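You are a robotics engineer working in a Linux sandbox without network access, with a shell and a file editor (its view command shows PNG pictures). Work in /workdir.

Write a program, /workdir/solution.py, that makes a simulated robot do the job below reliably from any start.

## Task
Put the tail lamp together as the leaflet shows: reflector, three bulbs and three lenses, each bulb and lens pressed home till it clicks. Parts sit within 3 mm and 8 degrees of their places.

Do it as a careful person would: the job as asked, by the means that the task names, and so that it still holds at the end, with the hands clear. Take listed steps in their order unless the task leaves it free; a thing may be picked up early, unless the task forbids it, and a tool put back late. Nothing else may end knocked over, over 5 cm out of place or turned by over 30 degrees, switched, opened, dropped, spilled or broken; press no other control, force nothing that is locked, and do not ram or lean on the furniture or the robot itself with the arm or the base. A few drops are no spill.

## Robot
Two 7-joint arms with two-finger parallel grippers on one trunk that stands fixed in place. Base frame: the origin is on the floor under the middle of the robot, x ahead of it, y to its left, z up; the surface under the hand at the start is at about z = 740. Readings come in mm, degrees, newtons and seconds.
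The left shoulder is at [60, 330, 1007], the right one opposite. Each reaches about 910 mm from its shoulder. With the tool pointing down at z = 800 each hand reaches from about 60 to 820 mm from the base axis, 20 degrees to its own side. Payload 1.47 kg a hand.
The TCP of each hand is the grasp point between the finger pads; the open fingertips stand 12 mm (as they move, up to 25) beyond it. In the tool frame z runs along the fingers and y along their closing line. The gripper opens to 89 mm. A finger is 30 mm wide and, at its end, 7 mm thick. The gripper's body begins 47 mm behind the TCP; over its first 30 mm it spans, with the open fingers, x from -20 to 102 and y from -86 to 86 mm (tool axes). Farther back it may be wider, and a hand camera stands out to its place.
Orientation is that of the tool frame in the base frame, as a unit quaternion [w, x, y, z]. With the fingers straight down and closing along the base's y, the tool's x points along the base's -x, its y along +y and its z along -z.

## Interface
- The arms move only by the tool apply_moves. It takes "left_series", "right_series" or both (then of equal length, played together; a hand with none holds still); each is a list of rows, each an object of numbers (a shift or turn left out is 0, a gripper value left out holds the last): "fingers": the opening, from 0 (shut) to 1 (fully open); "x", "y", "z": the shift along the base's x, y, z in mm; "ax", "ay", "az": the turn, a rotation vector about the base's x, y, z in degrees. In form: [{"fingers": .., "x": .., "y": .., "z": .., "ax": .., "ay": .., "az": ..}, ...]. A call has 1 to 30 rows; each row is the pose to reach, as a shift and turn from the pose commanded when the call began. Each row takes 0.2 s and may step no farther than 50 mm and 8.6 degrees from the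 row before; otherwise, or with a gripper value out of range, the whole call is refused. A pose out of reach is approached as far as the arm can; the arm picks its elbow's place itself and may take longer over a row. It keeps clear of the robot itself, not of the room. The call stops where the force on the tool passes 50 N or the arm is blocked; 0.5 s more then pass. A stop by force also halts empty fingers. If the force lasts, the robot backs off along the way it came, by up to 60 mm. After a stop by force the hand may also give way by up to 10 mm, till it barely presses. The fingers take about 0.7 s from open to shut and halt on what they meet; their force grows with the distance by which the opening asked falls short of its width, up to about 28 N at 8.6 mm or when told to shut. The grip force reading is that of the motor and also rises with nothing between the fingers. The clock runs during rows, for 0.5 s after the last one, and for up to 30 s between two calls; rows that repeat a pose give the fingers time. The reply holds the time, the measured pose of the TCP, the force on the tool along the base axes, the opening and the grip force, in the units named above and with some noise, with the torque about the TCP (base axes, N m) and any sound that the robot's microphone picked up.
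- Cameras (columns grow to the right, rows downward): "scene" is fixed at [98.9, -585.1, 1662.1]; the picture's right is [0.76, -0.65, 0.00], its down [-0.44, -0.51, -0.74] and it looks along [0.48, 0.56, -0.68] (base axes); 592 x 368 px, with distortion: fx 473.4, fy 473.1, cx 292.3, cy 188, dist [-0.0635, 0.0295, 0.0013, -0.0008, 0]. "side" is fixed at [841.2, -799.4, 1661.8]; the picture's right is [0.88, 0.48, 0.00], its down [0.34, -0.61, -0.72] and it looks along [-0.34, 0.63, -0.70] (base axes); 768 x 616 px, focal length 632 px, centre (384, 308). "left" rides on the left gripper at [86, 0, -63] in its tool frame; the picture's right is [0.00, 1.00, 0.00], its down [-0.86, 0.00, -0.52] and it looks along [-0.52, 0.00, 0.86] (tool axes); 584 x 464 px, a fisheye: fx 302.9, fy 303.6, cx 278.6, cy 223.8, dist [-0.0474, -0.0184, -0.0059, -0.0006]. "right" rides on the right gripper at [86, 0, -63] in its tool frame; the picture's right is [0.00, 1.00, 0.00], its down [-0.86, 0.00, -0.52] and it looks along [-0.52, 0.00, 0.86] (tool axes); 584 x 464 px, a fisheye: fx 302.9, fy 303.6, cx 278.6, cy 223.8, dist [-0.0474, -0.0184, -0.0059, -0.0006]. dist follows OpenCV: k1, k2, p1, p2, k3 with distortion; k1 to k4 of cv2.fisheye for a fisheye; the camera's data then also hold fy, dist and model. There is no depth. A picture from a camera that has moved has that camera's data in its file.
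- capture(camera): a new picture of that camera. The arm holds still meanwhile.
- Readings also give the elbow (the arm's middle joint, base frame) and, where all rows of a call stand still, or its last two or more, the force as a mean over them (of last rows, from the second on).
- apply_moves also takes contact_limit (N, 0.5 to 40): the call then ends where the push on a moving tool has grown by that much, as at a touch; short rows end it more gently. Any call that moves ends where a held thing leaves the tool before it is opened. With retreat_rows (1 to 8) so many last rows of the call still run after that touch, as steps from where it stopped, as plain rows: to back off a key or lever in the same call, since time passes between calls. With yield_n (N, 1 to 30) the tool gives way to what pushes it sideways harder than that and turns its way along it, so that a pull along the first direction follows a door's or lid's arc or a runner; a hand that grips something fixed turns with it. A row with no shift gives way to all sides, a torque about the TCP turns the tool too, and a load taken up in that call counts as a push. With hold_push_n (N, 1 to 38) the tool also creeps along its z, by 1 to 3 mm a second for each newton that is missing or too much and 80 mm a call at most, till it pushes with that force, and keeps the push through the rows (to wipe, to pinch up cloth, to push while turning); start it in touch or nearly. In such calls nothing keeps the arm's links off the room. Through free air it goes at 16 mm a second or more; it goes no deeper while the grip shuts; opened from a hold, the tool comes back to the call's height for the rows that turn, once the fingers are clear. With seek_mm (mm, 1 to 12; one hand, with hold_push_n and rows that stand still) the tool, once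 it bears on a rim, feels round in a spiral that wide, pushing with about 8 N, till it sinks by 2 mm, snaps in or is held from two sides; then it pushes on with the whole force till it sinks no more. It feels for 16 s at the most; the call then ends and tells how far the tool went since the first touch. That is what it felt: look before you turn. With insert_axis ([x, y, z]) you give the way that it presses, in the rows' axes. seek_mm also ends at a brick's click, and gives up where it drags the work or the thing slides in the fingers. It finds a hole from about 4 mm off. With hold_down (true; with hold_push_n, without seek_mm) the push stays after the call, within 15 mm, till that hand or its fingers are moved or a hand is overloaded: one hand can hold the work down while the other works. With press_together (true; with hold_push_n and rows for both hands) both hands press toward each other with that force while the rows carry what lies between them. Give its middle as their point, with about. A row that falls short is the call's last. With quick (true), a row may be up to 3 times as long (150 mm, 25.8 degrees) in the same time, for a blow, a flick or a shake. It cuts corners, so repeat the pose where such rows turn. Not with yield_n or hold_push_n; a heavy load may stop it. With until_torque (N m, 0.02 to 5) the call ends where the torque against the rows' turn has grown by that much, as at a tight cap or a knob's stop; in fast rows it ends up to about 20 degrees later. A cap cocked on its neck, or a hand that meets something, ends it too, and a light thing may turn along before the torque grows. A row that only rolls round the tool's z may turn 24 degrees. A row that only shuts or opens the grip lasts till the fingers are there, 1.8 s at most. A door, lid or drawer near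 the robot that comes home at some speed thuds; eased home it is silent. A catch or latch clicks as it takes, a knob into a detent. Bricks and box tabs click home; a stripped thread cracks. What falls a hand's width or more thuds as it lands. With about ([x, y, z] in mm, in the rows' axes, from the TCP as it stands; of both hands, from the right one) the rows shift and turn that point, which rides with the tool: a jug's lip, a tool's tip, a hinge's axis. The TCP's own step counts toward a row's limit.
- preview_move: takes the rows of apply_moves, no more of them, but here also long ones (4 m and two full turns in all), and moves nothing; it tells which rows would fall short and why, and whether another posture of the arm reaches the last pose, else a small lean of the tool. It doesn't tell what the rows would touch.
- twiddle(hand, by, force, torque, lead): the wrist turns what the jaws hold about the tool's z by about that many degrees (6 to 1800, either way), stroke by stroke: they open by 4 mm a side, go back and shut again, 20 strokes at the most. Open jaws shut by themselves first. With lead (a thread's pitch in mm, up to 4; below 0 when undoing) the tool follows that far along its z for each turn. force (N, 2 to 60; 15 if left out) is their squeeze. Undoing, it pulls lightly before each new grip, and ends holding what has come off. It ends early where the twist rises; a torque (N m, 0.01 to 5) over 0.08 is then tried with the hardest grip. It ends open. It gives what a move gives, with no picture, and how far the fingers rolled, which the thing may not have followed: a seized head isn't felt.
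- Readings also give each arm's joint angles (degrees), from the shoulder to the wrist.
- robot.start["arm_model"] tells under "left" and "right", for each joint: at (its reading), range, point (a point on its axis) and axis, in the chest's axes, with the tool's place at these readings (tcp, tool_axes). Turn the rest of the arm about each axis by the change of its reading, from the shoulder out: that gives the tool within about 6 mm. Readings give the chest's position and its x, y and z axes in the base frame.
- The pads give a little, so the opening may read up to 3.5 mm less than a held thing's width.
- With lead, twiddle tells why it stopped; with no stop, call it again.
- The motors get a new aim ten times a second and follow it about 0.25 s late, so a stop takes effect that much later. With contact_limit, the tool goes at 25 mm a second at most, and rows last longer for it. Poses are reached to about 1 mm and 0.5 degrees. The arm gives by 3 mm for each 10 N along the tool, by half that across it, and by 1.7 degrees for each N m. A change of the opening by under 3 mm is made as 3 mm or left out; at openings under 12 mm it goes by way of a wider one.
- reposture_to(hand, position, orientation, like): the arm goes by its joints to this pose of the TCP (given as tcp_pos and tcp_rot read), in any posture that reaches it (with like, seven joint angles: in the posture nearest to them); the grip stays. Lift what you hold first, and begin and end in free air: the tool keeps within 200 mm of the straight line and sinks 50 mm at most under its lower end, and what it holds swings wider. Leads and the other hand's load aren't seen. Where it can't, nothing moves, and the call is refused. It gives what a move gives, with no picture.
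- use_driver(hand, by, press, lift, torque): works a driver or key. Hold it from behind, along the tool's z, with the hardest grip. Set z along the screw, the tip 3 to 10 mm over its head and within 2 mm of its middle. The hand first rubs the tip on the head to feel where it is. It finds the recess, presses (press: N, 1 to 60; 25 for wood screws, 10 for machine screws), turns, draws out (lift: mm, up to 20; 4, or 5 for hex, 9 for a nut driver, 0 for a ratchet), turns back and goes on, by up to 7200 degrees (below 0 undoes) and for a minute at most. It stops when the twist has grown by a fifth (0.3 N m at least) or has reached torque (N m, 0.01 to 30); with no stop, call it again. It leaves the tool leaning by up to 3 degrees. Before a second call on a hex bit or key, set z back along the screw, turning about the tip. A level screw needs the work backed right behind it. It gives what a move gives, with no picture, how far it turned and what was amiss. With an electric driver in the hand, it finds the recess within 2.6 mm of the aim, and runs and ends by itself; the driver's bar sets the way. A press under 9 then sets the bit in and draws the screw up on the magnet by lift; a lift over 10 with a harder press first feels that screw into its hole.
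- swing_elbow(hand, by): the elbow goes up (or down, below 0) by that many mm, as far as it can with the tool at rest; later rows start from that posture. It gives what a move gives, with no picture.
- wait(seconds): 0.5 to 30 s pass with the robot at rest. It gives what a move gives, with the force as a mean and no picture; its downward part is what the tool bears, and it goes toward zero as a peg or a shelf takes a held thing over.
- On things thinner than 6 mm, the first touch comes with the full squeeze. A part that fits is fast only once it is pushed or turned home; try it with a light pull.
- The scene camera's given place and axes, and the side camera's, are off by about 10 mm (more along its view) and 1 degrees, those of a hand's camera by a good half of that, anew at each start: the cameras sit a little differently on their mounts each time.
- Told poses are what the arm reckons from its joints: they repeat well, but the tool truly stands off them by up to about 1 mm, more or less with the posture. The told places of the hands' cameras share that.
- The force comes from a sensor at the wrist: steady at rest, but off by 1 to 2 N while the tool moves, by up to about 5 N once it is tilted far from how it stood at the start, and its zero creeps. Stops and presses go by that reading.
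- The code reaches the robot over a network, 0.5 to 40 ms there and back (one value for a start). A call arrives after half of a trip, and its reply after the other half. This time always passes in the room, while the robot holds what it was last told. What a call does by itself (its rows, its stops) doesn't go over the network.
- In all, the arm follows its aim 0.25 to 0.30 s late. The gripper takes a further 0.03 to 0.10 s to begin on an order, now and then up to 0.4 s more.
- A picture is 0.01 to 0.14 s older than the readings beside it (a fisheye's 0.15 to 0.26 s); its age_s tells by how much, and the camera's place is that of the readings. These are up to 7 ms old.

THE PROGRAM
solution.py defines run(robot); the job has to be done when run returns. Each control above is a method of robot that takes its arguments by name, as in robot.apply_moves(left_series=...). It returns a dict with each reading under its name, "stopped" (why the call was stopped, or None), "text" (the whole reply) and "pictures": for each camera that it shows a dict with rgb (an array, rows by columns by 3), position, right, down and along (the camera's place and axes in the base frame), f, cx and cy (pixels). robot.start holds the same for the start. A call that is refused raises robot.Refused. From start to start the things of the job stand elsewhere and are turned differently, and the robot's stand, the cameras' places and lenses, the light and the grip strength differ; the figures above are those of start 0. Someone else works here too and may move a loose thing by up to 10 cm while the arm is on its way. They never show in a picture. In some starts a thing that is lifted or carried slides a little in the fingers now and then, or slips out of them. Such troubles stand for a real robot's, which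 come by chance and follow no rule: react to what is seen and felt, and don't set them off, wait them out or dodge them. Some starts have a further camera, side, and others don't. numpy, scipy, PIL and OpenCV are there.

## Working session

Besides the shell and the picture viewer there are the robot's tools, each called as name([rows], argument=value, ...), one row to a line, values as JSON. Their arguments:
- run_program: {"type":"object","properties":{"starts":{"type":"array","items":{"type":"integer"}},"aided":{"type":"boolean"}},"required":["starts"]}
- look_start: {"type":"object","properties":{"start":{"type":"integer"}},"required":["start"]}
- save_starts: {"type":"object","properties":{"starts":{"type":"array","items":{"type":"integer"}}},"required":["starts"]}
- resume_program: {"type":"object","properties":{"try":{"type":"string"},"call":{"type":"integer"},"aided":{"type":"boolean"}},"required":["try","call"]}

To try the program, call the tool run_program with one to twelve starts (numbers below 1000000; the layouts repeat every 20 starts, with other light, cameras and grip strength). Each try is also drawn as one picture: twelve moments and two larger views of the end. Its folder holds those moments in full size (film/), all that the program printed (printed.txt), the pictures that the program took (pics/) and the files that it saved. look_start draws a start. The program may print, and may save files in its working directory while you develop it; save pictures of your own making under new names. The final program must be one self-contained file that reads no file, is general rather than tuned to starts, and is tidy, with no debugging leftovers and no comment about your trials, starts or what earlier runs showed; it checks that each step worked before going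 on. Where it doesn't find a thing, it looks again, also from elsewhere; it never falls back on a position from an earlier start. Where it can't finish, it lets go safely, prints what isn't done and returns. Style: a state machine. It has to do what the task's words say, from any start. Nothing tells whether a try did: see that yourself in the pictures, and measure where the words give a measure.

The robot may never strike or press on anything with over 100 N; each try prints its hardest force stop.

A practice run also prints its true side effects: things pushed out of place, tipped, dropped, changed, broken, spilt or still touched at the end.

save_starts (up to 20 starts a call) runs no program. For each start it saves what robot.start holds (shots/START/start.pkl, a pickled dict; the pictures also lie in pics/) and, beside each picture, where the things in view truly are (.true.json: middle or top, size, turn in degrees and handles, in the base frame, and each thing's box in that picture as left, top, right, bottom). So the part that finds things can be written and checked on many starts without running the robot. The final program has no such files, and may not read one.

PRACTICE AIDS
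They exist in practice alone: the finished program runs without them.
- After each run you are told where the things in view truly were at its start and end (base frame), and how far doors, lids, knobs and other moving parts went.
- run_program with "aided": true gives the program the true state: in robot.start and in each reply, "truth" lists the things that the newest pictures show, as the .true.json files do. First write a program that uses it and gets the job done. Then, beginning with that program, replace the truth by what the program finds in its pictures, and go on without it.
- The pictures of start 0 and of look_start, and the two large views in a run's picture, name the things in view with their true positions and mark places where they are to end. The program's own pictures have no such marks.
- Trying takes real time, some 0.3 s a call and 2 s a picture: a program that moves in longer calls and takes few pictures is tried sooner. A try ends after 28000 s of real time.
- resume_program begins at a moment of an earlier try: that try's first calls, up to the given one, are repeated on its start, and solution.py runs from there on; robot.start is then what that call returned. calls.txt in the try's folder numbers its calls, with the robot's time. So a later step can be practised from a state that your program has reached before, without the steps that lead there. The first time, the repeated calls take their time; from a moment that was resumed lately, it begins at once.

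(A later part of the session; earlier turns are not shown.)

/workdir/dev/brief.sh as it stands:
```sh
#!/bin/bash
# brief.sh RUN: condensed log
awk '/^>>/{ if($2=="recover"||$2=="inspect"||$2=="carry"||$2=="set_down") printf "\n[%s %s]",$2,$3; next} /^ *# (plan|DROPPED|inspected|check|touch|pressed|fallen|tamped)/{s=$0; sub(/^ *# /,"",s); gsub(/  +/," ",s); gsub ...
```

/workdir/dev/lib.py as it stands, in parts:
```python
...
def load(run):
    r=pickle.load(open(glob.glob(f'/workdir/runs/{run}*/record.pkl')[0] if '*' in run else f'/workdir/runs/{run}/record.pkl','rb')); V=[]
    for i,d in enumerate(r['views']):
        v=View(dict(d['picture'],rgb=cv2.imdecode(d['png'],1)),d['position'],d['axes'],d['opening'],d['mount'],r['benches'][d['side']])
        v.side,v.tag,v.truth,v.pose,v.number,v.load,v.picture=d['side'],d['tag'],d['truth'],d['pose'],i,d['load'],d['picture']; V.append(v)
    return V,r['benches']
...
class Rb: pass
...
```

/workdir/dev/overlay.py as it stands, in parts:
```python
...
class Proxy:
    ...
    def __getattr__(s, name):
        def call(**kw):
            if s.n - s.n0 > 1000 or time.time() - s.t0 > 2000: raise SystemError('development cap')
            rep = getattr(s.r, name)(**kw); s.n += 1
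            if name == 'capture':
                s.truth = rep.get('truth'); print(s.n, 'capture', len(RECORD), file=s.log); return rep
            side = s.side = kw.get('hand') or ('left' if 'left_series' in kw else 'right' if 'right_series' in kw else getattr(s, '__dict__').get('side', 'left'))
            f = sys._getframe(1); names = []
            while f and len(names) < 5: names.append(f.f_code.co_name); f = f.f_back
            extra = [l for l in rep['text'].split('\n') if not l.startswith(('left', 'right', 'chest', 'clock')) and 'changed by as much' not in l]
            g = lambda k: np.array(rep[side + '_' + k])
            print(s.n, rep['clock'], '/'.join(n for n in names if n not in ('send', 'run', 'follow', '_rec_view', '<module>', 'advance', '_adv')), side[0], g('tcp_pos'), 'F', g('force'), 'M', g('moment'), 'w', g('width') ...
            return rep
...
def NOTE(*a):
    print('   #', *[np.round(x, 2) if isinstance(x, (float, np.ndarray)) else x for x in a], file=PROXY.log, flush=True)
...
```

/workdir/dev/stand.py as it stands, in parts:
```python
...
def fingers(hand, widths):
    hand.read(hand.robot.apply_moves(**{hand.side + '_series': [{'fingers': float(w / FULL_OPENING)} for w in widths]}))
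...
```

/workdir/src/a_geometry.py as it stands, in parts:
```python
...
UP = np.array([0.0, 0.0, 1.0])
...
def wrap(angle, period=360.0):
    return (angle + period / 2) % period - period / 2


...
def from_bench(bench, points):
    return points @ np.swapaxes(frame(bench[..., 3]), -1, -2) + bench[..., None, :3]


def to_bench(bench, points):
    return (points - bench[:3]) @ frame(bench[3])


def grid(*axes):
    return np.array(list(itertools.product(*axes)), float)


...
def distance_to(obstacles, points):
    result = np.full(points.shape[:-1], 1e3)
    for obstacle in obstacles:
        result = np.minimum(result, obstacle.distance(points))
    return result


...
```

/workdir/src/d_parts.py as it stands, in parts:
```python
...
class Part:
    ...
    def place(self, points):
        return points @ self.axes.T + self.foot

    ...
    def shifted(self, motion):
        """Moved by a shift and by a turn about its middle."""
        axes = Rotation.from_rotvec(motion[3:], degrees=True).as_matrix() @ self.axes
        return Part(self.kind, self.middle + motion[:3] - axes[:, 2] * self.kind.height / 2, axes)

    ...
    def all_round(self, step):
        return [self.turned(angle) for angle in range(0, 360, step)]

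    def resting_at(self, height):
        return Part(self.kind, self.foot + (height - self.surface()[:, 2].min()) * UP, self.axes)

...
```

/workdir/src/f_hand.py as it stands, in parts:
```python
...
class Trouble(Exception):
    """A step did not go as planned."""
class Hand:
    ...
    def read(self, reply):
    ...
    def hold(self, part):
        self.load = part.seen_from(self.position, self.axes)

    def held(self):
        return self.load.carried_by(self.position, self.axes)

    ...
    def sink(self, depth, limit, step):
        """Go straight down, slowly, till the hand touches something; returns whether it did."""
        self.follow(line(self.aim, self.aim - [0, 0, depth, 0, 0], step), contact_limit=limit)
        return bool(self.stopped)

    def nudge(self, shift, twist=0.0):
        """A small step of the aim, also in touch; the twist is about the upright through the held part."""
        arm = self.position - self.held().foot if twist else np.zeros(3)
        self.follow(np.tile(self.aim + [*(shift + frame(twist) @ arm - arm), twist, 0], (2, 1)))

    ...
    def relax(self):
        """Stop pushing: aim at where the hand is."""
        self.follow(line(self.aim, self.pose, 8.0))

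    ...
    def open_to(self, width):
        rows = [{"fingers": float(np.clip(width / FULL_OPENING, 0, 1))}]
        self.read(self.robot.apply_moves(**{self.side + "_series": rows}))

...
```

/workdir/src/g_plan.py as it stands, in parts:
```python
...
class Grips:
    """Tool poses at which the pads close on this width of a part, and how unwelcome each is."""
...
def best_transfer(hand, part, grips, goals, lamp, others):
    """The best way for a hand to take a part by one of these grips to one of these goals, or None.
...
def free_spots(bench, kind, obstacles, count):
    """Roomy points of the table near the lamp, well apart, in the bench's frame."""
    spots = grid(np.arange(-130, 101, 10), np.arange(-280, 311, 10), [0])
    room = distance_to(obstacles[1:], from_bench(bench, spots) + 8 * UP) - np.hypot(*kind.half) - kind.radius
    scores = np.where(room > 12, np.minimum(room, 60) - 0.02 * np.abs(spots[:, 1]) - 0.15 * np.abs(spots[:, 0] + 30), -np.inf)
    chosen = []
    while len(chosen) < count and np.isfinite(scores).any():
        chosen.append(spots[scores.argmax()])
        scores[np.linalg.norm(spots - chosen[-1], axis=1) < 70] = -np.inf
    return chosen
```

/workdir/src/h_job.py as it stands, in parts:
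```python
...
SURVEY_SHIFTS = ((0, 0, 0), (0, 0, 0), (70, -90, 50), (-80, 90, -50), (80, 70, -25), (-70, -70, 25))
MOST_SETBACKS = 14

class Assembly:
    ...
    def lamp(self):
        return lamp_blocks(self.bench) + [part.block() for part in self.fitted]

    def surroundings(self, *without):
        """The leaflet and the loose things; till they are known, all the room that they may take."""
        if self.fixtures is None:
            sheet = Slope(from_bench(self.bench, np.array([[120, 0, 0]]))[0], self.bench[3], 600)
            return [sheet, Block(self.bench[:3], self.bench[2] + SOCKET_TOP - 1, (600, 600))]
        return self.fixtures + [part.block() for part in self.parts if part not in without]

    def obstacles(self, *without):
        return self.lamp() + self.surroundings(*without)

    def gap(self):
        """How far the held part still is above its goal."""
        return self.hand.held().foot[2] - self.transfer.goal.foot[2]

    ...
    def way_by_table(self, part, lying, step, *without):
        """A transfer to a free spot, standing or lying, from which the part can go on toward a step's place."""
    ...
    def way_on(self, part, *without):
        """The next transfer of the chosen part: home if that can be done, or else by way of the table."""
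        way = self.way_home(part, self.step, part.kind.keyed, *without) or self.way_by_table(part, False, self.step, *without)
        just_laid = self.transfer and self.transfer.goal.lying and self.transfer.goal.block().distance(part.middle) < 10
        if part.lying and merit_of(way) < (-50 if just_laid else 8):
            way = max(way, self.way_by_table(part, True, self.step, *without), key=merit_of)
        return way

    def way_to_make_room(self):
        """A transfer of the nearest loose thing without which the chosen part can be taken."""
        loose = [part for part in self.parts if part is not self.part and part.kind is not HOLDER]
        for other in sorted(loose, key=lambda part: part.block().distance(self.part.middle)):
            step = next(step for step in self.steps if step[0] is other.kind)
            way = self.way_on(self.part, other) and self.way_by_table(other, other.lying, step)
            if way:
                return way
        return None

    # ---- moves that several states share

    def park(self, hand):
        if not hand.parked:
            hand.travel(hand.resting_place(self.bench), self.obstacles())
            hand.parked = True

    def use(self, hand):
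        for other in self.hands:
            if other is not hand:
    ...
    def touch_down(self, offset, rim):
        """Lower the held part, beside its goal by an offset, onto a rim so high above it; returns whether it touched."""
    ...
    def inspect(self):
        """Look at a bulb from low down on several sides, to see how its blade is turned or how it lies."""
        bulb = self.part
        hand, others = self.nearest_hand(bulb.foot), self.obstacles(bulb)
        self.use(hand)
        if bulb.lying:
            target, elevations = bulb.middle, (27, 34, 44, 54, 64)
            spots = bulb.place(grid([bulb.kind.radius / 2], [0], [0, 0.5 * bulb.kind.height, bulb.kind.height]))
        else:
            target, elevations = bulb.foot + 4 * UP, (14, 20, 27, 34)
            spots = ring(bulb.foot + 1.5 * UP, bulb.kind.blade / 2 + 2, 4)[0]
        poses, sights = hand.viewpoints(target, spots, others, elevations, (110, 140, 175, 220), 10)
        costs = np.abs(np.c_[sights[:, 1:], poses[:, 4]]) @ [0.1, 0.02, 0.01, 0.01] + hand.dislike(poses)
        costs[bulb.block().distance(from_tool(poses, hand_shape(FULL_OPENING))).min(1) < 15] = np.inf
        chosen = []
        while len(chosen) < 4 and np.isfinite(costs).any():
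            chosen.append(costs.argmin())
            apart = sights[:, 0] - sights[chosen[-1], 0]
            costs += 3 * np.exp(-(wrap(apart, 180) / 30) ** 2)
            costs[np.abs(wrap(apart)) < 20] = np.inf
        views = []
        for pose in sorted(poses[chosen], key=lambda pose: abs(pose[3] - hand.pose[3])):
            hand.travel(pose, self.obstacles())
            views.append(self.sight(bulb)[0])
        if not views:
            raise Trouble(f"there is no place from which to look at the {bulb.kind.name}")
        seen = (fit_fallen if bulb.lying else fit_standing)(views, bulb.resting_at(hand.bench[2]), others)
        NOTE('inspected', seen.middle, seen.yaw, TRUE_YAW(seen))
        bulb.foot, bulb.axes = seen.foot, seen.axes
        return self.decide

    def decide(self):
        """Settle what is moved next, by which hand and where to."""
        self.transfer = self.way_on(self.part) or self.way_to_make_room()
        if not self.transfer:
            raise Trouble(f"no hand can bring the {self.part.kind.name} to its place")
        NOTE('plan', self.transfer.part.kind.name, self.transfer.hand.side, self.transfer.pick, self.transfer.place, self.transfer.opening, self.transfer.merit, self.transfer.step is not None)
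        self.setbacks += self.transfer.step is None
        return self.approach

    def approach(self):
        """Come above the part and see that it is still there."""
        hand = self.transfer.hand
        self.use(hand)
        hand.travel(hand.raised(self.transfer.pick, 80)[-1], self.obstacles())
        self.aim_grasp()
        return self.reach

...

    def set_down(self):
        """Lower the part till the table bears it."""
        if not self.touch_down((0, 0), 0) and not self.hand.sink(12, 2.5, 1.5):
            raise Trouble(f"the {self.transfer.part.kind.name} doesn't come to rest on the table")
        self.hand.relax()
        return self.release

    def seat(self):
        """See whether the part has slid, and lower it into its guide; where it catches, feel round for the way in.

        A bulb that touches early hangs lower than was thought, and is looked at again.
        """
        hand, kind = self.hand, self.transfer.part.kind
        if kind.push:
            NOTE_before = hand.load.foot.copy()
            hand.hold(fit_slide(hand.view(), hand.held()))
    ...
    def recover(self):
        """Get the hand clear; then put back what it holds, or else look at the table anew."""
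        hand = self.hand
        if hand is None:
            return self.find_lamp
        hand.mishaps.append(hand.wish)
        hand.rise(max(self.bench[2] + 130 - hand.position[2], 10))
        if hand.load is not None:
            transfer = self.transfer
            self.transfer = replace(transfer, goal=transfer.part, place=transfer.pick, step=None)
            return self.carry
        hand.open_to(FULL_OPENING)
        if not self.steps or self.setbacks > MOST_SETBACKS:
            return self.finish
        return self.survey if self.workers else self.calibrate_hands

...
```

run_program(starts=[1,2,4,6,9,11,12,13], aided=true)

```text
start 1: the program ran to its end; ended at 1422 s after 951 calls; force stops 0; side effects: none; picture: runs/025_start1/film.png
truly, at the start (base frame, mm): reflector bowl middle [587.0, 57.0, 748.0], turned -99.0 degrees; stop lamp bulb middle [675.0, -155.0, 758.0], turned 92.0 degrees; tail lamp lens middle [611.0, 248.0, 765.0], turned 153.0 degrees; indicator bulb middle [769.0, 42.0, 755.0], turned -30.0 degrees; indicator bulb middle [745.0, -148.0, 755.0], turned 140.0 degrees; indicator lens middle [686.0, -218.0, 765.0], turned -108.0 degrees; indicator lens middle [567.0, 141.0, 765.0], turned -65.0 degrees; bright drive sprocket middle [720.0, -515.0, 757.0], turned -90.0 degrees; distance tube middle [660.0, -855.0, 762.0], turned -90.0 degrees; sprocket board middle [720.0, -515.0, 747.0], turned -90.0 degrees
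truly, at the end (base frame, mm): reflector bowl middle [587.0, 57.0, 748.0], turned -99.0 degrees; stop lamp bulb middle [675.0, -155.0, 758.0], turned 92.0 degrees; tail lamp lens middle [611.0, 248.0, 765.0], turned 153.0 degrees; indicator bulb middle [769.0, 42.0, 755.0], turned -30.0 degrees; indicator bulb middle [712.0, 322.0, 747.0], turned -53.0 degrees; indicator lens middle [686.0, -218.0, 765.0], turned -108.0 degrees; indicator lens middle [567.0, 141.0, 765.0], turned -65.0 degrees; bright drive sprocket middle [720.0, -515.0, 757.0], turned -90.0 degrees; sprocket board middle [720.0, -515.0, 747.0], turned -90.0 degrees; bulb holder middle [585.0, -120.0, 748.0], turned -90.0 degrees; door middle [51.0, 572.0, 999.0], turned to 0.0 degrees (shut 0.0, open 100.0)
truly, parts that move: door turns from 0 (shut) to 100 (open) degrees: 0 at the start, 0 to 0 on the way, 0 at the end
set_down: lost
Not done: the reflector isn't fitted.
Not done: the stop bulb isn't fitted.
Not done: the indicator bulb isn't fitted.
Not done: the indicator bulb isn't fitted.
Not done: the tail lens isn't fitted.
Not done: the indicator lens isn't fitted.
Not done: the indicator lens isn't fitted.
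calls 947 views 171 real 1386

start 2: the program ran to its end; ended at 1330 s after 896 calls; force stops 0; side effects: none; picture: runs/025_start2/film.png
truly, at the start (base frame, mm): reflector bowl middle [711.0, 257.0, 748.0], turned 87.0 degrees; stop lamp bulb middle [773.0, -60.0, 758.0], turned 178.0 degrees; tail lamp lens middle [636.0, 359.0, 765.0], turned -69.0 degrees; indicator bulb middle [640.0, -138.0, 755.0], turned -159.0 degrees; indicator bulb middle [538.0, -145.0, 755.0], turned -156.0 degrees; indicator lens middle [752.0, -177.0, 765.0], turned -48.0 degrees; indicator lens middle [568.0, 133.0, 765.0], turned -126.0 degrees; bright drive sprocket middle [720.0, -515.0, 757.0], turned -90.0 degrees; sprocket board middle [720.0, -515.0, 747.0], turned -90.0 degrees
truly, at the end (base frame, mm): reflector bowl middle [711.0, 257.0, 748.0], turned 87.0 degrees; stop lamp bulb middle [773.0, -60.0, 758.0], turned 178.0 degrees; tail lamp lens middle [636.0, 359.0, 765.0], turned -69.0 degrees; indicator bulb middle [675.0, -230.0, 747.0], turned 31.0 degrees; indicator bulb middle [538.0, -145.0, 755.0], turned -156.0 degrees; indicator lens middle [752.0, -177.0, 765.0], turned -48.0 degrees; indicator lens middle [568.0, 133.0, 765.0], turned -126.0 degrees; bright drive sprocket middle [720.0, -515.0, 757.0], turned -90.0 degrees; sprocket board middle [720.0, -515.0, 747.0], turned -90.0 degrees; bulb holder middle [585.0, -120.0, 748.0], turned -90.0 degrees; door middle [51.0, 572.0, 999.0], turned to 0.0 degrees (shut 0.0, open 100.0)
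truly, parts that move: door turns from 0 (shut) to 100 (open) degrees: 0 at the start, 0 to 0 on the way, 0 at the end
Not done: the reflector isn't fitted.
Not done: the stop bulb isn't fitted.
Not done: the indicator bulb isn't fitted.
Not done: the indicator bulb isn't fitted.
Not done: the tail lens isn't fitted.
Not done: the indicator lens isn't fitted.
Not done: the indicator lens isn't fitted.
calls 896 views 164 real 1272

start 4: the program ran to its end; ended at 1276 s after 901 calls; force stops 0; side effects: none; picture: runs/025_start4/film.png
truly, at the start (base frame, mm): reflector bowl middle [734.0, 260.0, 748.0], turned 88.0 degrees; stop lamp bulb middle [611.0, -21.0, 758.0], turned -151.0 degrees; tail lamp lens middle [585.0, 141.0, 765.0], turned -106.0 degrees; indicator bulb middle [541.0, 28.0, 755.0], turned 117.0 degrees; indicator bulb middle [533.0, -100.0, 755.0], turned 177.0 degrees; indicator lens middle [693.0, -208.0, 765.0], turned 126.0 degrees; indicator lens middle [662.0, -312.0, 765.0], turned 144.0 degrees; bulb holder middle [585.0, -170.0, 748.0], turned -90.0 degrees
truly, at the end (base frame, mm): reflector bowl middle [734.0, 260.0, 748.0], turned 88.0 degrees; stop lamp bulb middle [611.0, -21.0, 758.0], turned -151.0 degrees; tail lamp lens middle [585.0, 141.0, 765.0], turned -106.0 degrees; indicator bulb middle [541.0, 28.0, 755.0], turned 117.0 degrees; indicator bulb middle [661.0, 327.0, 747.0], turned 24.0 degrees; indicator lens middle [693.0, -208.0, 765.0], turned 126.0 degrees; indicator lens middle [662.0, -312.0, 765.0], turned 144.0 degrees; bulb holder middle [585.0, -170.0, 748.0], turned -90.0 degrees; bright drive sprocket middle [720.0, -565.0, 757.0], turned -90.0 degrees; sprocket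 board middle [720.0, -565.0, 747.0], turned -90.0 degrees; door middle [51.0, 522.0, 999.0], turned to 0.0 degrees (shut 0.0, open 100.0)
truly, parts that move: door turns from 0 (shut) to 100 (open) degrees: 0 at the start, 0 to 0 on the way, 0 at the end
check: the indicator bulb hasn't stayed where it was put
Not done: the reflector isn't fitted.
Not done: the stop bulb isn't fitted.
Not done: the indicator bulb isn't fitted.
Not done: the indicator bulb isn't fitted.
Not done: the tail lens isn't fitted.
Not done: the indicator lens isn't fitted.
Not done: the indicator lens isn't fitted.
calls 901 views 160 real 1290

start 6: the program ran to its end; ended at 1363 s after 925 calls; force stops 0; side effects: none; picture: runs/025_start6/film.png
truly, at the start (base frame, mm): reflector bowl middle [592.0, 116.0, 748.0], turned -53.0 degrees; stop lamp bulb middle [660.0, -197.0, 758.0], turned 62.0 degrees; tail lamp lens middle [707.0, 308.0, 765.0], turned 59.0 degrees; indicator bulb middle [548.0, -16.0, 755.0], turned -109.0 degrees; indicator bulb middle [659.0, -153.0, 755.0], turned 20.0 degrees; indicator lens middle [730.0, -168.0, 765.0], turned 10.0 degrees; indicator lens middle [767.0, -45.0, 765.0], turned -28.0 degrees; bulb holder middle [585.0, -120.0, 748.0], turned -90.0 degrees
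truly, at the end (base frame, mm): reflector bowl middle [592.0, 116.0, 748.0], turned -53.0 degrees; stop lamp bulb middle [660.0, -197.0, 758.0], turned 62.0 degrees; tail lamp lens middle [707.0, 308.0, 765.0], turned 59.0 degrees; indicator bulb middle [636.0, 372.0, 747.0], turned -18.0 degrees; indicator bulb middle [659.0, -153.0, 755.0], turned 20.0 degrees; indicator lens middle [730.0, -168.0, 765.0], turned 10.0 degrees; indicator lens middle [767.0, -45.0, 765.0], turned -28.0 degrees; bright drive sprocket middle [720.0, -515.0, 757.0], turned -90.0 degrees; sprocket board middle [720.0, -515.0, 747.0], turned -90.0 degrees; bulb holder middle [585.0, -120.0, 748.0], turned -90.0 degrees; door middle [51.0, 572.0, 999.0], turned to 0.0 degrees (shut 0.0, open 100.0)
truly, parts that move: door turns from 0 (shut) to 100 (open) degrees: 0 at the start, 0 to 0 on the way, 0 at the end
set_down: the indicator bulb slipped out of the fingers
Not done: the reflector isn't fitted.
Not done: the stop bulb isn't fitted.
Not done: the indicator bulb isn't fitted.
Not done: the indicator bulb isn't fitted.
Not done: the tail lens isn't fitted.
Not done: the indicator lens isn't fitted.
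Not done: the indicator lens isn't fitted.
calls 917 views 166 real 1381

start 9: the program ran to its end; ended at 1330 s after 913 calls; force stops 0; side effects: none; picture: runs/025_start9/film.png
truly, at the start (base frame, mm): reflector bowl middle [752.0, 344.0, 748.0], turned 158.0 degrees; stop lamp bulb middle [581.0, 325.0, 758.0], turned 171.0 degrees; tail lamp lens middle [609.0, 423.0, 765.0], turned 31.0 degrees; indicator bulb middle [567.0, 91.0, 755.0], turned 33.0 degrees; indicator bulb middle [653.0, -117.0, 755.0], turned -144.0 degrees; indicator lens middle [774.0, 226.0, 765.0], turned 149.0 degrees; indicator lens middle [584.0, 195.0, 765.0], turned -84.0 degrees; bulb holder middle [585.0, -70.0, 748.0], turned -90.0 degrees
truly, at the end (base frame, mm): reflector bowl middle [752.0, 344.0, 748.0], turned 158.0 degrees; stop lamp bulb middle [581.0, 325.0, 758.0], turned 171.0 degrees; tail lamp lens middle [609.0, 423.0, 765.0], turned 31.0 degrees; indicator bulb middle [567.0, 91.0, 755.0], turned 33.0 degrees; indicator bulb middle [679.0, -96.0, 747.0], turned 18.0 degrees; indicator lens middle [774.0, 226.0, 765.0], turned 149.0 degrees; indicator lens middle [584.0, 195.0, 765.0], turned -84.0 degrees; bright drive sprocket middle [720.0, -465.0, 757.0], turned -90.0 degrees; sprocket board middle [720.0, -465.0, 747.0], turned -90.0 degrees; bulb holder middle [585.0, -70.0, 748.0], turned -90.0 degrees
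Not done: the reflector isn't fitted.
Not done: the stop bulb isn't fitted.
Not done: the indicator bulb isn't fitted.
Not done: the indicator bulb isn't fitted.
Not done: the tail lens isn't fitted.
Not done: the indicator lens isn't fitted.
Not done: the indicator lens isn't fitted.
calls 912 views 155 real 1239

start 11: the program ran to its end; ended at 1357 s after 900 calls; force stops 0; side effects: none; picture: runs/025_start11/film.png
truly, at the start (base frame, mm): reflector bowl middle [601.0, 270.0, 748.0], turned 99.0 degrees; stop lamp bulb middle [566.0, 102.0, 758.0], turned 139.0 degrees; tail lamp lens middle [706.0, 259.0, 765.0], turned -109.0 degrees; indicator bulb middle [591.0, -241.0, 755.0], turned -94.0 degrees; indicator bulb middle [590.0, 58.0, 755.0], turned -159.0 degrees; indicator lens middle [689.0, -160.0, 765.0], turned -18.0 degrees; indicator lens middle [778.0, 80.0, 765.0], turned 79.0 degrees; bulb holder middle [585.0, -120.0, 748.0], turned -90.0 degrees
truly, at the end (base frame, mm): reflector bowl middle [601.0, 270.0, 748.0], turned 99.0 degrees; stop lamp bulb middle [563.0, 32.0, 750.0], turned 141.0 degrees; tail lamp lens middle [706.0, 259.0, 765.0], turned -109.0 degrees; indicator bulb middle [591.0, -241.0, 755.0], turned -94.0 degrees; indicator bulb middle [643.0, 346.0, 747.0], turned 126.0 degrees; indicator lens middle [689.0, -160.0, 765.0], turned -18.0 degrees; indicator lens middle [778.0, 80.0, 765.0], turned 79.0 degrees; bright drive sprocket middle [720.0, -515.0, 757.0], turned -90.0 degrees; sprocket board middle [720.0, -515.0, 747.0], turned -90.0 degrees; bulb holder middle [585.0, -120.0, 748.0], turned -90.0 degrees; door middle [51.0, 572.0, 999.0], turned to 0.0 degrees (shut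 0.0, open 100.0)
truly, parts that move: door turns from 0 (shut) to 100 (open) degrees: 0 at the start, 0 to 0 on the way, 0 at the end
check: the indicator bulb hasn't stayed where it was put
Not done: the reflector isn't fitted.
Not done: the stop bulb isn't fitted.
Not done: the indicator bulb isn't fitted.
Not done: the indicator bulb isn't fitted.
Not done: the tail lens isn't fitted.
Not done: the indicator lens isn't fitted.
Not done: the indicator lens isn't fitted.
calls 900 views 164 real 1298

start 12: the program ran to its end; ended at 1384 s after 891 calls; force stops 0; side effects: none; picture: runs/025_start12/film.png
truly, at the start (base frame, mm): reflector bowl middle [724.0, 262.0, 748.0], turned -11.0 degrees; stop lamp bulb middle [692.0, -170.0, 758.0], turned 32.0 degrees; tail lamp lens middle [580.0, 276.0, 765.0], turned -130.0 degrees; indicator bulb middle [594.0, -247.0, 755.0], turned -79.0 degrees; indicator bulb middle [618.0, 144.0, 755.0], turned 107.0 degrees; indicator lens middle [576.0, 56.0, 765.0], turned -101.0 degrees; indicator lens middle [763.0, -131.0, 765.0], turned 55.0 degrees; bright drive sprocket middle [720.0, -515.0, 757.0], turned -90.0 degrees; sprocket board middle [720.0, -515.0, 747.0], turned -90.0 degrees; distance tube middle [660.0, -855.0, 762.0], turned -90.0 degrees
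truly, at the end (base frame, mm): reflector bowl middle [724.0, 262.0, 748.0], turned -11.0 degrees; stop lamp bulb middle [685.0, -179.0, 750.0], turned -180.0 degrees; tail lamp lens middle [580.0, 276.0, 765.0], turned -130.0 degrees; indicator bulb middle [594.0, -247.0, 755.0], turned -79.0 degrees; indicator bulb middle [618.0, 144.0, 755.0], turned 107.0 degrees; indicator lens middle [576.0, 56.0, 765.0], turned -101.0 degrees; indicator lens middle [763.0, -131.0, 765.0], turned 55.0 degrees; bright drive sprocket middle [720.0, -515.0, 757.0], turned -90.0 degrees; sprocket board middle [720.0, -515.0, 747.0], turned -90.0 degrees; bulb holder middle [585.0, -120.0, 748.0], turned -90.0 degrees; door middle [51.0, 572.0, 999.0], turned to 0.0 degrees (shut 0.0, open 100.0)
truly, parts that move: door turns from 0 (shut) to 100 (open) degrees: 0 at the start, 0 to 0 on the way, 0 at the end
Not done: the reflector isn't fitted.
Not done: the stop bulb isn't fitted.
Not done: the indicator bulb isn't fitted.
Not done: the indicator bulb isn't fitted.
Not done: the tail lens isn't fitted.
Not done: the indicator lens isn't fitted.
Not done: the indicator lens isn't fitted.
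calls 891 views 164 real 1363

start 13: the program ran to its end; ended at 1249 s after 891 calls; force stops 0; side effects: none; picture: runs/025_start13/film.png
truly, at the start (base frame, mm): reflector bowl middle [410.0, 648.0, 748.0], turned 112.0 degrees; stop lamp bulb middle [562.0, 527.0, 758.0], turned -38.0 degrees; tail lamp lens middle [374.0, 450.0, 765.0], turned 121.0 degrees; indicator bulb middle [450.0, 358.0, 755.0], turned -89.0 degrees; indicator bulb middle [656.0, 167.0, 755.0], turned -135.0 degrees; indicator lens middle [655.0, 459.0, 765.0], turned -42.0 degrees; indicator lens middle [751.0, 293.0, 765.0], turned 27.0 degrees; bulb holder middle [569.0, 258.0, 748.0], turned -45.0 degrees
truly, at the end (base frame, mm): reflector bowl middle [410.0, 648.0, 748.0], turned 112.0 degrees; stop lamp bulb middle [300.0, 638.0, 750.0], turned -135.0 degrees; tail lamp lens middle [374.0, 450.0, 765.0], turned 121.0 degrees; indicator bulb middle [351.0, 576.0, 755.0], turned 24.0 degrees; indicator bulb middle [656.0, 167.0, 755.0], turned -135.0 degrees; indicator lens middle [655.0, 459.0, 765.0], turned -42.0 degrees; indicator lens middle [751.0, 293.0, 765.0], turned 27.0 degrees; bulb holder middle [569.0, 258.0, 748.0], turned -45.0 degrees; lamp leaflet middle [734.0, 596.0, 873.0], turned -47.0 degrees
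set_down: lost
Not done: the reflector isn't fitted.
Not done: the stop bulb isn't fitted.
Not done: the indicator bulb isn't fitted.
Not done: the indicator bulb isn't fitted.
Not done: the tail lens isn't fitted.
Not done: the indicator lens isn't fitted.
Not done: the indicator lens isn't fitted.
calls 891 views 158 real 1232
```

```bash
cd /workdir && cat runs/025_*/trials.txt | awk '{k=$2" "($7>50?"across":"along")" "$4; n[k]++; if($3=="stood") s[k]++} END{for(k in n) print k, s[k]+0"/"n[k]}' | sort; cat runs/025_*/trials.txt | grep "light\|cage\|slow" | sort | awk 'NR%8==0' | sed 's/  */ /g'
```

```text
cage across again 5/11
cage across righted 3/8
cage along again 6/7
cage along righted 5/6
half across again 6/8
half across righted 7/11
half along again 3/7
half along righted 0/1
light across again 6/12
light across righted 5/9
light along again 7/9
light along righted 0/2
slow across again 3/9
slow across righted 3/11
slow along again 4/7
slow along righted 2/3
two across again 8/10
two across righted 3/6
two along again 2/5
two along righted 4/5
TRIAL cage FELL righted i blade 41 pitch -46 gap 0.0 [0.9] went [-13. -11. -8.]
TRIAL cage stood again i blade 4 pitch 0 gap 0.0 [0.9] went [ 1. -1. 0.]
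TRIAL cage stood again s blade 46 pitch 43 gap 0.0 [0.8] went [ 2. -0. -1.]
TRIAL cage stood righted s blade 46 pitch 43 gap 0.0 [0.8] went [2. 1. 0.]
TRIAL light FELL again s blade 77 pitch -51 gap 0.0 [-0.3 2.7] went [-25. -2. -9.]
TRIAL light stood again i blade 23 pitch 41 gap 0.0 [-0.5 2.5] went [ 1. -0. -1.]
TRIAL light stood again i blade 74 pitch -55 gap 0.0 [0. 2.8] went [1. 0. 0.]
TRIAL light stood righted i blade 77 pitch 40 gap 0.0 [0. 2.9] went [-1. -0. 0.]
TRIAL slow FELL again s blade 72 pitch -52 gap 0.0 [1.7] went [17. 0. -8.]
TRIAL slow FELL righted s blade 75 pitch -50 gap 0.0 [2.] went [-25. -2. -8.]
TRIAL slow stood again i blade 77 pitch -54 gap 0.0 [-0.3] went [-0. 1. -1.]
```

```bash
cd /workdir && grep -n -B4 ">> recover" runs/022_start3/log.txt | grep -A3 ">> choose" | cut -c1-200; grep "# survey" runs/022_start3/log.txt | cut -c1-600 | sed 's/array//g; s/np.False_/F/g; s/np.True_/T/g'; for s in 4 11; do dev/brief.sh 025_start$s 330 | grep -B1 -A1 recover; done; dev/brief.sh 025_start1 400 | sed -n 3,9p
```

```text
590->> choose 425
591->> inspect 425
592:>> recover 425
--
   # survey ('tail lens', ([248., 710., 765.]), -208, F) ('indicator lens', ([816., 434., 765.]), 45, F) ('indicator lens', ([671., 305., 765.]), 45, F) ('bulb holder', ([569., 259., 748.]), -225, F) ('reflector', ([339., 555., 748.]), 45, F) ('stop bulb', ([435., 427., 759.]), 45, F) ('indicator bulb', ([662., 453., 756.]), 45, F) ('indicator bulb', ([406., 395., 756.]), 45, F)
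   # survey ('tail lens', ([248., 711., 765.]), -208, F) ('indicator lens', ([817., 435., 765.]), 45, F) ('indicator lens', ([671., 305., 765.]), 45, F) ('bulb holder', ([569., 259., 748.]), -225, F) ('reflector', ([339., 555., 748.]), 45, F) ('stop bulb', ([435., 427., 759.]), 45, F) ('indicator bulb', ([406., 395., 756.]), 45, F) ('indicator bulb', ([705., 445., 748.]), -167, T)
   # survey ('tail lens', ([248., 710., 765.]), -208, F) ('indicator lens', ([817., 435., 765.]), 45, F) ('indicator lens', ([671., 305., 765.]), 45, F) ('bulb holder', ([569., 259., 748.]), -225, F) ('reflector', ([339., 554., 748.]), 45, F) ('stop bulb', ([432., 460., 750.]), -168, T) ('indicator bulb', ([263., 602., 756.]), 45, F) ('indicator bulb', ([347., 644., 756.]), 45, F)
   # survey ('tail lens', ([248., 711., 765.]), -208, F) ('indicator lens', ([817., 435., 765.]), 45, F) ('indicator lens', ([671., 305., 765.]), 45, F) ('bulb holder', ([569., 259., 748.]), -225, F) ('reflector', ([338., 555., 748.]), 45, F) ('stop bulb', ([438., 369., 759.]), 45, F) ('indicator bulb', ([262., 602., 756.]), 45, F) ('indicator bulb', ([296., 650., 748.]), 71, T)
[set_down 490] | touch (0, 0) -0.5 [0.25 -0.07 -0.5] | check [2.84 -2.08 0.] 0.22
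[recover 502]
[inspect 532] | fallen [670.06 299.94 747.32] -240 89.66 0.88 1.87 | fallen [673.66 293.35 747.38] -62 90.48 0.83 0.2 | inspected [670.06 299.94 747.32] -240.37 -72.37 | plan indicator bulb left [667.95 301.39 768.44 134.63 -10.] [663.11 311.82 768.01 105.01 -9.67] 32.76 20.66 False
[set_down 126] | touch (0, 0) 18.23 [0.35 -0.21 18.23] | check [-1.9 1.1 0.] 0.05
[recover 137]
[inspect 167] | fallen [595.2 174.44 750.23] 36 91.31 0.87 1.07 | fallen [589.96 170.65 750.11] -145 88.79 0.82 0.28 | inspected [595.2 174.44 750.23] 35.61 None | plan stop bulb left [593.39 173.14 766.17 140.61 0.] [573.54 48.04 766.32 164.9 0.34] 52.0 20.45 False
[set_down 77] | touch (0, 0) 2.2 [0.19 -0.4 2.2]
[inspect 101] | fallen [671.82 313.19 747.18] -216 87.42 0.91 2.09 | fallen [677.67 308.92 747.49] -37 92.59 0.84 0.24 | inspected [671.82 313.19 747.18] -215.76 83.24 | plan indicator bulb left [669.84 314.62 768.32 144.24 -10.] [734.16 361.03 768.87 90.06 -7.42] 26.8 16.06 False
[carry 133]
[set_down 137] | touch (0, 0) -0.34 [0.12 -0.18 -0.34] | check [1.5 0.77 0.] 1.0
[inspect 146] | fallen [735.21 360.16 747.23] -268 88.11 0.88 1.29 | fallen [735.61 352.97 747.4] -89 92.73 0.83 0.25 | inspected [735.21 360.16 747.23] -268.22 None | plan indicator bulb left [735.72 343.54 768.78 271.78 -50.] [709.23 307.69 773.07 300.07 38.11] 26.8 17.83 False
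[carry 179]
[set_down 183] | touch (0, 0) -0.34 [-0.69 -0.41 -0.34]
```

```bash
cd /workdir && grep -B14 -A3 "touch (0, 0) 18.23" runs/025_start11/log.txt | cut -c1-200; grep -B22 "touch (0, 0) 18.23" runs/025_start11/log.txt | grep -c .; dev/brief.sh 025_start11 420 | grep -B2 "18.23" | head -1; cat > dev/state.py <<'E'
from lib import *
import io, lib
G=vars(lib)
class U(pickle.Unpickler):
    def persistent_load(s,k): return G[k]
def job_at(run,call):
    r=pickle.load(open(f'/workdir/runs/{run}/record.pkl','rb')); rb=Rb(); rb.start=r['start']
    G['PROXY']=rb; G['BLANK']=np.zeros((464,584,3),np.uint8)
    return U(io.BytesIO(r['states'][call][1])).load()
E
cd dev; cat > t40.py <<'E'
from state import *
j=job_at('022_start3',425)
for p in j.parts: print(p.kind.name,to_bench(j.bench,p.middle),p.lying,wrap(p.yaw-j.bench[3]))
j=job_at('025_start11',126)
print(j.transfer.goal.middle, j.transfer.place, j.hand.pose)
for p in j.parts: print(p.kind.name,p.middle,p.lying)
E
python3 t40.py
```

```text
119 200.0 reach l [581.1  76.  767. ] F [-0.1  0.7  0.7] M [-0.1   0.   -0.02] w 26.5 j [ 27  36  -1 101   1  43 139] 
120 201.0 view/sight/aim_grasp/reach l [581.1  76.  767.2] F [-0.1  0.8  0.7] M [-0.13  0.   -0.02] w 26.5 j [ 27  36  -1 101   1  43 139] 
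121 capture 30
   # sight indicator bulb [-0.26  0.2   0.  ] 0.04 1.0
>> grip 121
122 202.2 open_to/grip l [581.1  76.  767.2] F [0.  0.8 0.8] M [-0.12  0.03 -0.02] w 14.8 j [ 27  36  -1 101   1  43 138] 
>> carry 122
123 203.9 travel/carry l [581.4  76.  847.4] F [-0.1  0.6 -0.1] M [-0.1  -0.01 -0.01] w 14.8 j [ 27  28  -1  99   1  52 138] 
124 205.3 go_to/swing_to/travel/carry l [584.8 182.1 847.1] F [0.1 0.8 0.3] M [-0.1   0.02  0.  ] w 14.8 j [ 16  22   0 108   0  49 106] 
125 206.8 travel/carry l [584.5 181.4 789. ] F [0.  0.4 0.2] M [-0.06  0.    0.01] w 14.8 j [ 17  28  -1 110   0  42 106] 
126 207.8 move/carry l [584.5 181.4 789.2] F [0.  0.5 0.1] M [-0.08 -0.01 -0.01] w 14.8 j [ 16  28   0 110   0  42 106] 
>> set_down 126
127 208.8 move/touch_down/set_down/set_down l [584.5 181.5 789.2] F [0.  0.4 0.3] M [-0.07 -0.01  0.  ] w 14.8 j [ 16  28   0 110   0  42 106] 
128 210.1 sink/touch_down/set_down/set_down l [585.2 181.4 785.3] F [-0.4  0.5  1.1] M [-0.09 -0.03  0.  ] w 14.8 j [ 16  29   0 110   0  41 105] 
   # touch (0, 0) 18.23 [ 0.35 -0.21 18.23]
129 211.1 relax/set_down/set_down l [585.2 181.4 785.3] F [-0.3  0.2  1.1] M [-0.04 -0.03  0.  ] w 14.8 j [ 16  29   0 110   0  41 105] 
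>> release 129
130 212.1 open_to/release l [584.4 181.5 785.1] F [-0.1  0.1  0.4] M [-0.01 -0.01  0.  ] w 26.5 j [ 16  28   0 110   0  41 105] 
23
[inspect 90] | fallen [581.28 74.09 748.39] -67 90.56 0.75 1.79 | fallen [578.37 80.97 748.39] -247 90.36 0.68 0.15 | inspected [581.28 74.09 748.39] -66.78 -87.78 | plan indicator bulb left [580.55 75.8 767.18 293.22 0.] [584.81 181.64 766.99 269.89 -0.56] 26.8 21.38 False
tail lens [-13.17 376.69  25.  ] False 107.41321168194474
indicator lens [ 194.92 -219.91   25.  ] False 0.0
indicator lens [   0.68 -209.06   25.  ] False 0.0
bulb holder [-104.18 -169.91    8.  ] False 90.17797580760572
reflector [-59.11 202.24   8.  ] False 0.0
indicator bulb [ 10.14 260.23  15.5 ] False -44.866329555653664
indicator bulb [-79.29 289.75  15.5 ] False -44.866329555653664
stop bulb [-54.04  65.62  10.  ] True -33.799102420223136
[584.81 179.97 748.17] [584.81 181.64 766.99 269.89  -0.56] [584.5  181.4  789.2  269.51  -0.16]
tail lens [705.56 259.18 765.77] False
indicator lens [ 689.53 -160.49  765.77] False
indicator lens [778.37  80.16 765.77] False
bulb holder [ 585.53 -120.32  748.77] False
reflector [601.01 270.51 748.77] False
stop bulb [566.23 102.2  759.27] False
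indicator bulb [ 591.28 -241.12  756.27] False
```

```bash
cd /workdir && python3 - <<'E'
import pickle,glob,numpy as np
for run in sorted(glob.glob('/workdir/runs/025_*')+glob.glob('/workdir/runs/023_*')+glob.glob('/workdir/runs/022_*')):
    r=pickle.load(open(run+'/record.pkl','rb')); last={}
    for i,v in enumerate(r['views']):
        for t in v['truth'] or []:
            if t['name'] in('stop lamp bulb','reflector bowl','tail lamp lens'):
                k=t['name']
                if k in last and np.linalg.norm(np.subtract(t['centre'],last[k][1]))>40 and not any(w['load'] or 'true_bulb' in w['tag'] and np.linalg.norm(w['position'][:2]-t['centre'][:2])<60 for w in r['views'][last[k][0]:i+1]):
                    print(run[14:],k,last[k],'->',i,t['centre'],t.get('tilt'),[(w['tag'].split('/')[:3],w['position'].round().tolist()) for w in r['views'][i-1:i+1]])
                last[k]=(i,t['centre'])
E
python3 - <<'E'
import pickle
r=pickle.load(open('/workdir/runs/025_start11/record.pkl','rb'))
for i,v in enumerate(r['views'][16:34],16):
    print(i,v['tag'][:30],v['pose'].round(),[(t['centre'],t.get('tilt')) for t in v['truth'] if t['name']=='stop lamp bulb'])
E
```

```text
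022_start1 stop lamp bulb (29, [675.0, 337.0, 750.0]) -> 30 [732.0, 359.0, 750.0] 93 [(['sight', 'aim_grasp', 'reach'], [677.0, 336.0, 767.0]), (['check', 'advance', '_adv'], [734.0, 358.0, 837.0])]
022_start1 stop lamp bulb (47, [743.0, 277.0, 750.0]) -> 48 [733.0, 360.0, 750.0] 93 [(['sight', 'aim_grasp', 'reach'], [749.0, 272.0, 767.0]), (['check', 'advance', '_adv'], [733.0, 352.0, 837.0])]
022_start1 stop lamp bulb (65, [707.0, 305.0, 750.0]) -> 66 [733.0, 359.0, 750.0] 93 [(['sight', 'aim_grasp', 'reach'], [707.0, 307.0, 767.0]), (['check', 'advance', '_adv'], [733.0, 358.0, 837.0])]
022_start1 stop lamp bulb (83, [709.0, 267.0, 750.0]) -> 84 [734.0, 360.0, 750.0] 93 [(['sight', 'aim_grasp', 'reach'], [705.0, 262.0, 769.0]), (['check', 'advance', '_adv'], [732.0, 356.0, 839.0])]
022_start1 stop lamp bulb (129, [729.0, 263.0, 750.0]) -> 130 [734.0, 361.0, 750.0] 93 [(['sight', 'aim_grasp', 'reach'], [730.0, 260.0, 767.0]), (['check', 'advance', '_adv'], [733.0, 357.0, 837.0])]
022_start3 stop lamp bulb (103, [432.0, 460.0, 750.0]) -> 104 [441.0, 372.0, 750.0] 93 [(['sight', 'aim_grasp', 'reach'], [427.0, 454.0, 767.0]), (['check', 'advance', '_adv'], [435.0, 378.0, 836.0])]
022_start5 stop lamp bulb (97, [600.0, 8.0, 758.0]) -> 98 [547.0, 45.0, 750.0] 93 [(['sight', 'aim_grasp', 'reach'], [600.0, 7.0, 783.0]), (['true_bulb', 'refind', 'set_down'], [600.0, 8.0, 888.0])]
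022_start5 stop lamp bulb (114, [547.0, 45.0, 750.0]) -> 115 [774.0, 319.0, 750.0] 93 [(['sight', 'aim_grasp', 'reach'], [546.0, 41.0, 770.0]), (['check', 'advance', '_adv'], [771.0, 322.0, 840.0])]
022_start6 stop lamp bulb (29, [630.0, 328.0, 750.0]) -> 30 [604.0, 242.0, 750.0] 93 [(['sight', 'aim_grasp', 'reach'], [630.0, 330.0, 769.0]), (['check', 'advance', '_adv'], [604.0, 242.0, 839.0])]
022_start6 stop lamp bulb (129, [655.0, -230.0, 750.0]) -> 130 [594.0, 30.0, 750.0] 93 [(['sight', 'aim_grasp', 'reach'], [651.0, -226.0, 767.0]), (['check', 'advance', '_adv'], [595.0, 35.0, 837.0])]
023_start10 stop lamp bulb (24, [523.0, -219.0, 758.0]) -> 25 [353.0, 149.0, 10.0] 93 [(['true_bulb', 'carry', 'advance'], [521.0, -211.0, 787.0]), (['true_bulb', 'carry', 'advance'], [520.0, -211.0, 786.0])]
023_start3 stop lamp bulb (13, [435.0, 427.0, 758.0]) -> 14 [459.0, 371.0, 750.0] 90 [(['sight', 'aim_grasp', 'approach'], [435.0, 428.0, 863.0]), (['sight', 'aim_grasp', 'reach'], [434.0, 427.0, 811.0])]
023_start8 stop lamp bulb (19, [594.0, 65.0, 758.0]) -> 20 [610.0, 134.0, 750.0] 93 [(['sight', 'aim_grasp', 'approach'], [589.0, 62.0, 866.0]), (['sight', 'aim_grasp', 'reach'], [589.0, 61.0, 814.0])]
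025_start11 stop lamp bulb (23, [566.0, 102.0, 758.0]) -> 24 [595.0, 175.0, 750.0] 93 [(['true_bulb', 'refind', 'set_down'], [590.0, 58.0, 847.0]), (['sight', 'inspect', 'advance'], [571.0, 117.0, 805.0])]
025_start11 stop lamp bulb (48, [595.0, 174.0, 750.0]) -> 49 [575.0, 49.0, 750.0] 93 [(['sight', 'aim_grasp', 'reach'], [593.0, 173.0, 767.0]), (['check', 'advance', '_adv'], [574.0, 50.0, 837.0])]
025_start11 stop lamp bulb (139, [647.0, 336.0, 750.0]) -> 140 [575.0, 118.0, 750.0] 93 [(['sight', 'aim_grasp', 'reach'], [647.0, 335.0, 767.0]), (['check', 'advance', '_adv'], [574.0, 118.0, 838.0])]
16 look_round/survey/advance/_adv [ 672. -178.  914.  288.    0.] [([566.0, 102.0, 758.0], 0)]
17 look_round/survey/advance/_adv [ 646. -207.  931.  192.  -20.] [([566.0, 102.0, 758.0], 0)]
18 look_round/survey/advance/_adv [ 670. -211.  929.   48.   10.] [([566.0, 102.0, 758.0], 0)]
19 sight/aim_grasp/approach/advan [590.  58. 858.  -0.  -0.] [([566.0, 102.0, 758.0], 0)]
20 sight/aim_grasp/reach/advance [590.  58. 804.  -0.  -0.] [([566.0, 102.0, 758.0], 0)]
21 sight/aim_grasp/reach/advance [590.  57. 778.  -0.  -0.] [([566.0, 102.0, 758.0], 0)]
22 true_bulb/set_down/advance/_ad [590.  58. 780.  -0.  -0.] [([566.0, 102.0, 758.0], 0)]
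23 true_bulb/refind/set_down/adva [590.  58. 847.  -0.  -0.] [([566.0, 102.0, 758.0], 0)]
24 sight/inspect/advance/_adv [571. 117. 805.  36.  40.] [([595.0, 175.0, 750.0], 93)]
25 sight/inspect/advance/_adv [583.  79. 769.  72.  20.] [([595.0, 175.0, 750.0], 93)]
26 sight/inspect/advance/_adv [579.  78. 768. 120.  20.] [([595.0, 175.0, 750.0], 93)]
27 sight/inspect/advance/_adv [601.  65. 782. 156.  20.] [([595.0, 175.0, 750.0], 93)]
28 sight/aim_grasp/approach/advan [581.  76. 847. 293.   0.] [([595.0, 175.0, 750.0], 93)]
29 sight/aim_grasp/reach/advance [580.  76. 789. 293.   0.] [([595.0, 175.0, 750.0], 93)]
30 sight/aim_grasp/reach/advance [581.  76. 767. 293.   0.] [([595.0, 175.0, 750.0], 93)]
31 check/advance/_adv/run [584. 182. 855. 270.  -0.] [([595.0, 174.0, 750.0], 93)]
32 look_round/check/advance/_adv [587. 181. 900.  24.  10.] [([595.0, 174.0, 750.0], 93)]
33 look_round/survey/advance/_adv [731. 223. 914. 324.   0.] [([595.0, 174.0, 750.0], 93)]
```

```bash
cd /workdir && python3 - <<'E'
p='src/h_job.py'; s=open(p).read()
a=s.index('    def set_down'); b=s.index('    def seat')
s=s[:a]+'''    def set_down(self):
        """Lower the part till the table bears it; a bulb that is to stand is let go unloaded, between close fingers."""
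        hand, goal = self.hand, self.transfer.goal
        if not self.touch_down((0, 0), 0) and not hand.sink(50, 2.5, 1.5):
            raise Trouble(f"the {goal.kind.name} doesn't come to rest on the table")
        hand.relax()
        if self.gap() > 8:
            hand.hold(hand.held().resting_at(hand.bench[2]))
            raise Trouble(f"the {goal.kind.name} meets something above the table")
        if goal.kind.blade and not goal.lying:
            hand.nudge(1.2 * UP)
            hand.open_to(goal.kind.width + 0.4)
        return self.release

'''+s[b:]
s=s.replace('''            transfer = self.transfer
            self.transfer = replace(transfer, goal=transfer.part, place=transfer.pick, step=None)
            return self.carry
''','''            self.transfer = self.way_back()
            return self.carry
''')
s=s.replace('''"""Get the hand clear; then put back what it holds, or else look at the table anew."""''','''"""Get the hand clear; then put down what it holds, or else look at the table anew."""''')
s=s.replace('''    # ---- moves that several states share
''','''    def way_back(self):
        """A transfer of the held part, in its present grip, to a free spot or else to where it came from."""
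        transfer, part = self.transfer, self.transfer.part
        spots = [from_bench(self.bench, spot[None])[0] for spot in free_spots(self.bench, part.kind, self.obstacles(), 3)]
        goals = [goal for spot in spots for goal in part.shifted(np.r_[(spot - part.middle)[:2], 0, 0, 0, 0]).all_round(90)]
        grips = [Grips(transfer.pick[None], transfer.width, np.zeros(1))]
        way = goals and best_transfer(transfer.hand, part, grips, goals, self.lamp(), self.surroundings())
        return way or replace(transfer, goal=part, place=transfer.pick, step=None)

    # ---- moves that several states share
''')
s=s.replace('''            target, elevations = bulb.middle, (27, 34, 44, 54, 64)
            spots = bulb.place(grid([bulb.kind.radius / 2], [0], [0, 0.5 * bulb.kind.height, bulb.kind.height]))
''','''            target, elevations = bulb.middle, (27, 34, 44, 54, 64, 74)
            spots = bulb.place(grid([bulb.kind.radius / 2], [0], np.array([0.5, 0, 1]) * bulb.kind.height))
            spots = spots[distance_to(others, spots) > [-np.inf, 5, 5]]
''')
s=s.replace('''        if not views:
            raise Trouble(f"there is no place from which to look at the {bulb.kind.name}")
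''','''        if not views:
            return self.begin(self.way_by_table(bulb, bulb.lying, self.step))
''')
a=s.index('    def decide'); b=s.index('    def approach')
s=s[:a]+'''    def decide(self):
        """Settle what is moved next, by which hand and where to."""
        return self.begin(self.way_on(self.part))

'''+s[b:]
s=s.replace('''    def park(self, hand):''','''    def begin(self, transfer):
        """Set out on a transfer or, where there is none, on one that makes room for it."""
        self.transfer = transfer or self.way_to_make_room()
        if not self.transfer:
            raise Trouble(f"no hand can bring the {self.part.kind.name} to its place")
        NOTE('plan', self.transfer.part.kind.name, self.transfer.hand.side, self.transfer.pick, self.transfer.place, self.transfer.opening, self.transfer.merit, self.transfer.step is not None)
        self.setbacks += self.transfer.step is None
        return self.approach

    def park(self, hand):''')
s=s.replace("MOST_SETBACKS = 14","MOST_SETBACKS = 30")
open(p,'w').write(s)
p='src/g_plan.py'; s=open(p).read()
s=s.replace("np.arange(-130, 101, 10)","np.arange(-110, 101, 10)")
open(p,'w').write(s)
p='dev/overlay.py'; s=open(p).read()
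s=s.replace("> 1000 or time.time() - s.t0 > 2000","> 1500 or time.time() - s.t0 > 3000")
open(p,'w').write(s)
E
cat dev/drop.py | sed -n 8,22p >/dev/null; cd dev; time python3 t28.py 3 011_start3 011_start5 2>&1 | tail -30
```

```text
      stop bulb l [195.   0.]>[195.  -0.] [ 15. 260.] open 32 merit 21 lying 2s
      stop bulb l [195.  40.]>[345. -50.] [ 10. 260.] open 32 merit 26 1s
      stop bulb l [210.   0.]>[180.  -0.] [0. 0.] open 32 merit 27 HOME 1s
start3 [-99.  35.] yaw -88 gap 1: 
      indicator bulb l [62.  0.]>[240.  -0.] [ 15. 260.] open 46 merit 20 lying 1s
      indicator bulb l [315. -45.]>[165.  45.] [ 10. 260.] open 27 merit 24 1s
      indicator bulb l [210.   0.]>[180.  -0.] [ -0. 100.] open 27 merit 27 HOME 1s
start3 [ 53. -91.] yaw -130 gap 1: 
      indicator bulb l [230.   0.]>[240.  -0.] [ 64. 200.] open 43 merit 9 lying 5s
      indicator bulb l [285.  40.]>[345. -50.] [ 10. 260.] open 27 merit 26 1s
      indicator bulb l [210.   0.]>[180.  -0.] [ -0. 100.] open 27 merit 27 HOME 1s
start5 [  16. -320.] yaw -12 gap 44: 
      indicator bulb r [167.  10.]>[90. 10.] [-105.  110.] open 27 merit -50 lying 9s
      indicator bulb l [ 90. -10.]>[240. -10.] [ 75. 280.] open 27 merit 14 lying 9s
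      indicator bulb l [240. -55.]>[90. 35.] [ -0. 310.] open 27 merit 17 1s
      indicator bulb l [270.   0.]>[270.  -0.] [ -0. 100.] open 27 merit 27 HOME 1s
start5 [ 117. -272.] yaw 94 gap 53: 
      indicator bulb r [184. -20.]>[180. -20.] [-105.  110.] open 46 merit -50 lying 7s
      indicator bulb l [270. -10.]>[240. -10.] [ 75. 280.] open 27 merit 14 lying 11s
      indicator bulb l [240. -55.]>[90. 35.] [ -0. 310.] open 27 merit 17 1s
      indicator bulb l [270.   0.]>[270.  -0.] [ -0. 100.] open 27 merit 27 HOME 1s
start5 [-170.  -86.] yaw 169 gap 22: 
      stop bulb l [169.  10.]>[60. 10.] [ 75. 290.] open 32 merit 16 lying 12s
      stop bulb l [240. -55.]>[90. 35.] [ -0. 310.] open 32 merit 17 1s
      stop bulb l [112.  -5.]>[112.  -5.] [0. 0.] open 32 merit 26 HOME 1s
start5 [  84. -237.] yaw -38 gap 29: 
      indicator bulb r [142. -10.]>[180. -10.] [-105.  110.] open 27 merit -50 lying 9s
      indicator bulb l [180. -10.]>[240. -10.] [ 75. 280.] open 27 merit 14 lying 10s
      indicator bulb l [240. -55.]>[90. 35.] [ -0. 310.] open 27 merit 17 1s
      indicator bulb l [270.   0.]>[270.  -0.] [ -0. 100.] open 27 merit 27 HOME 1s
real	1m37.341s
user	1m36.016s
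sys	0m0.527s
```

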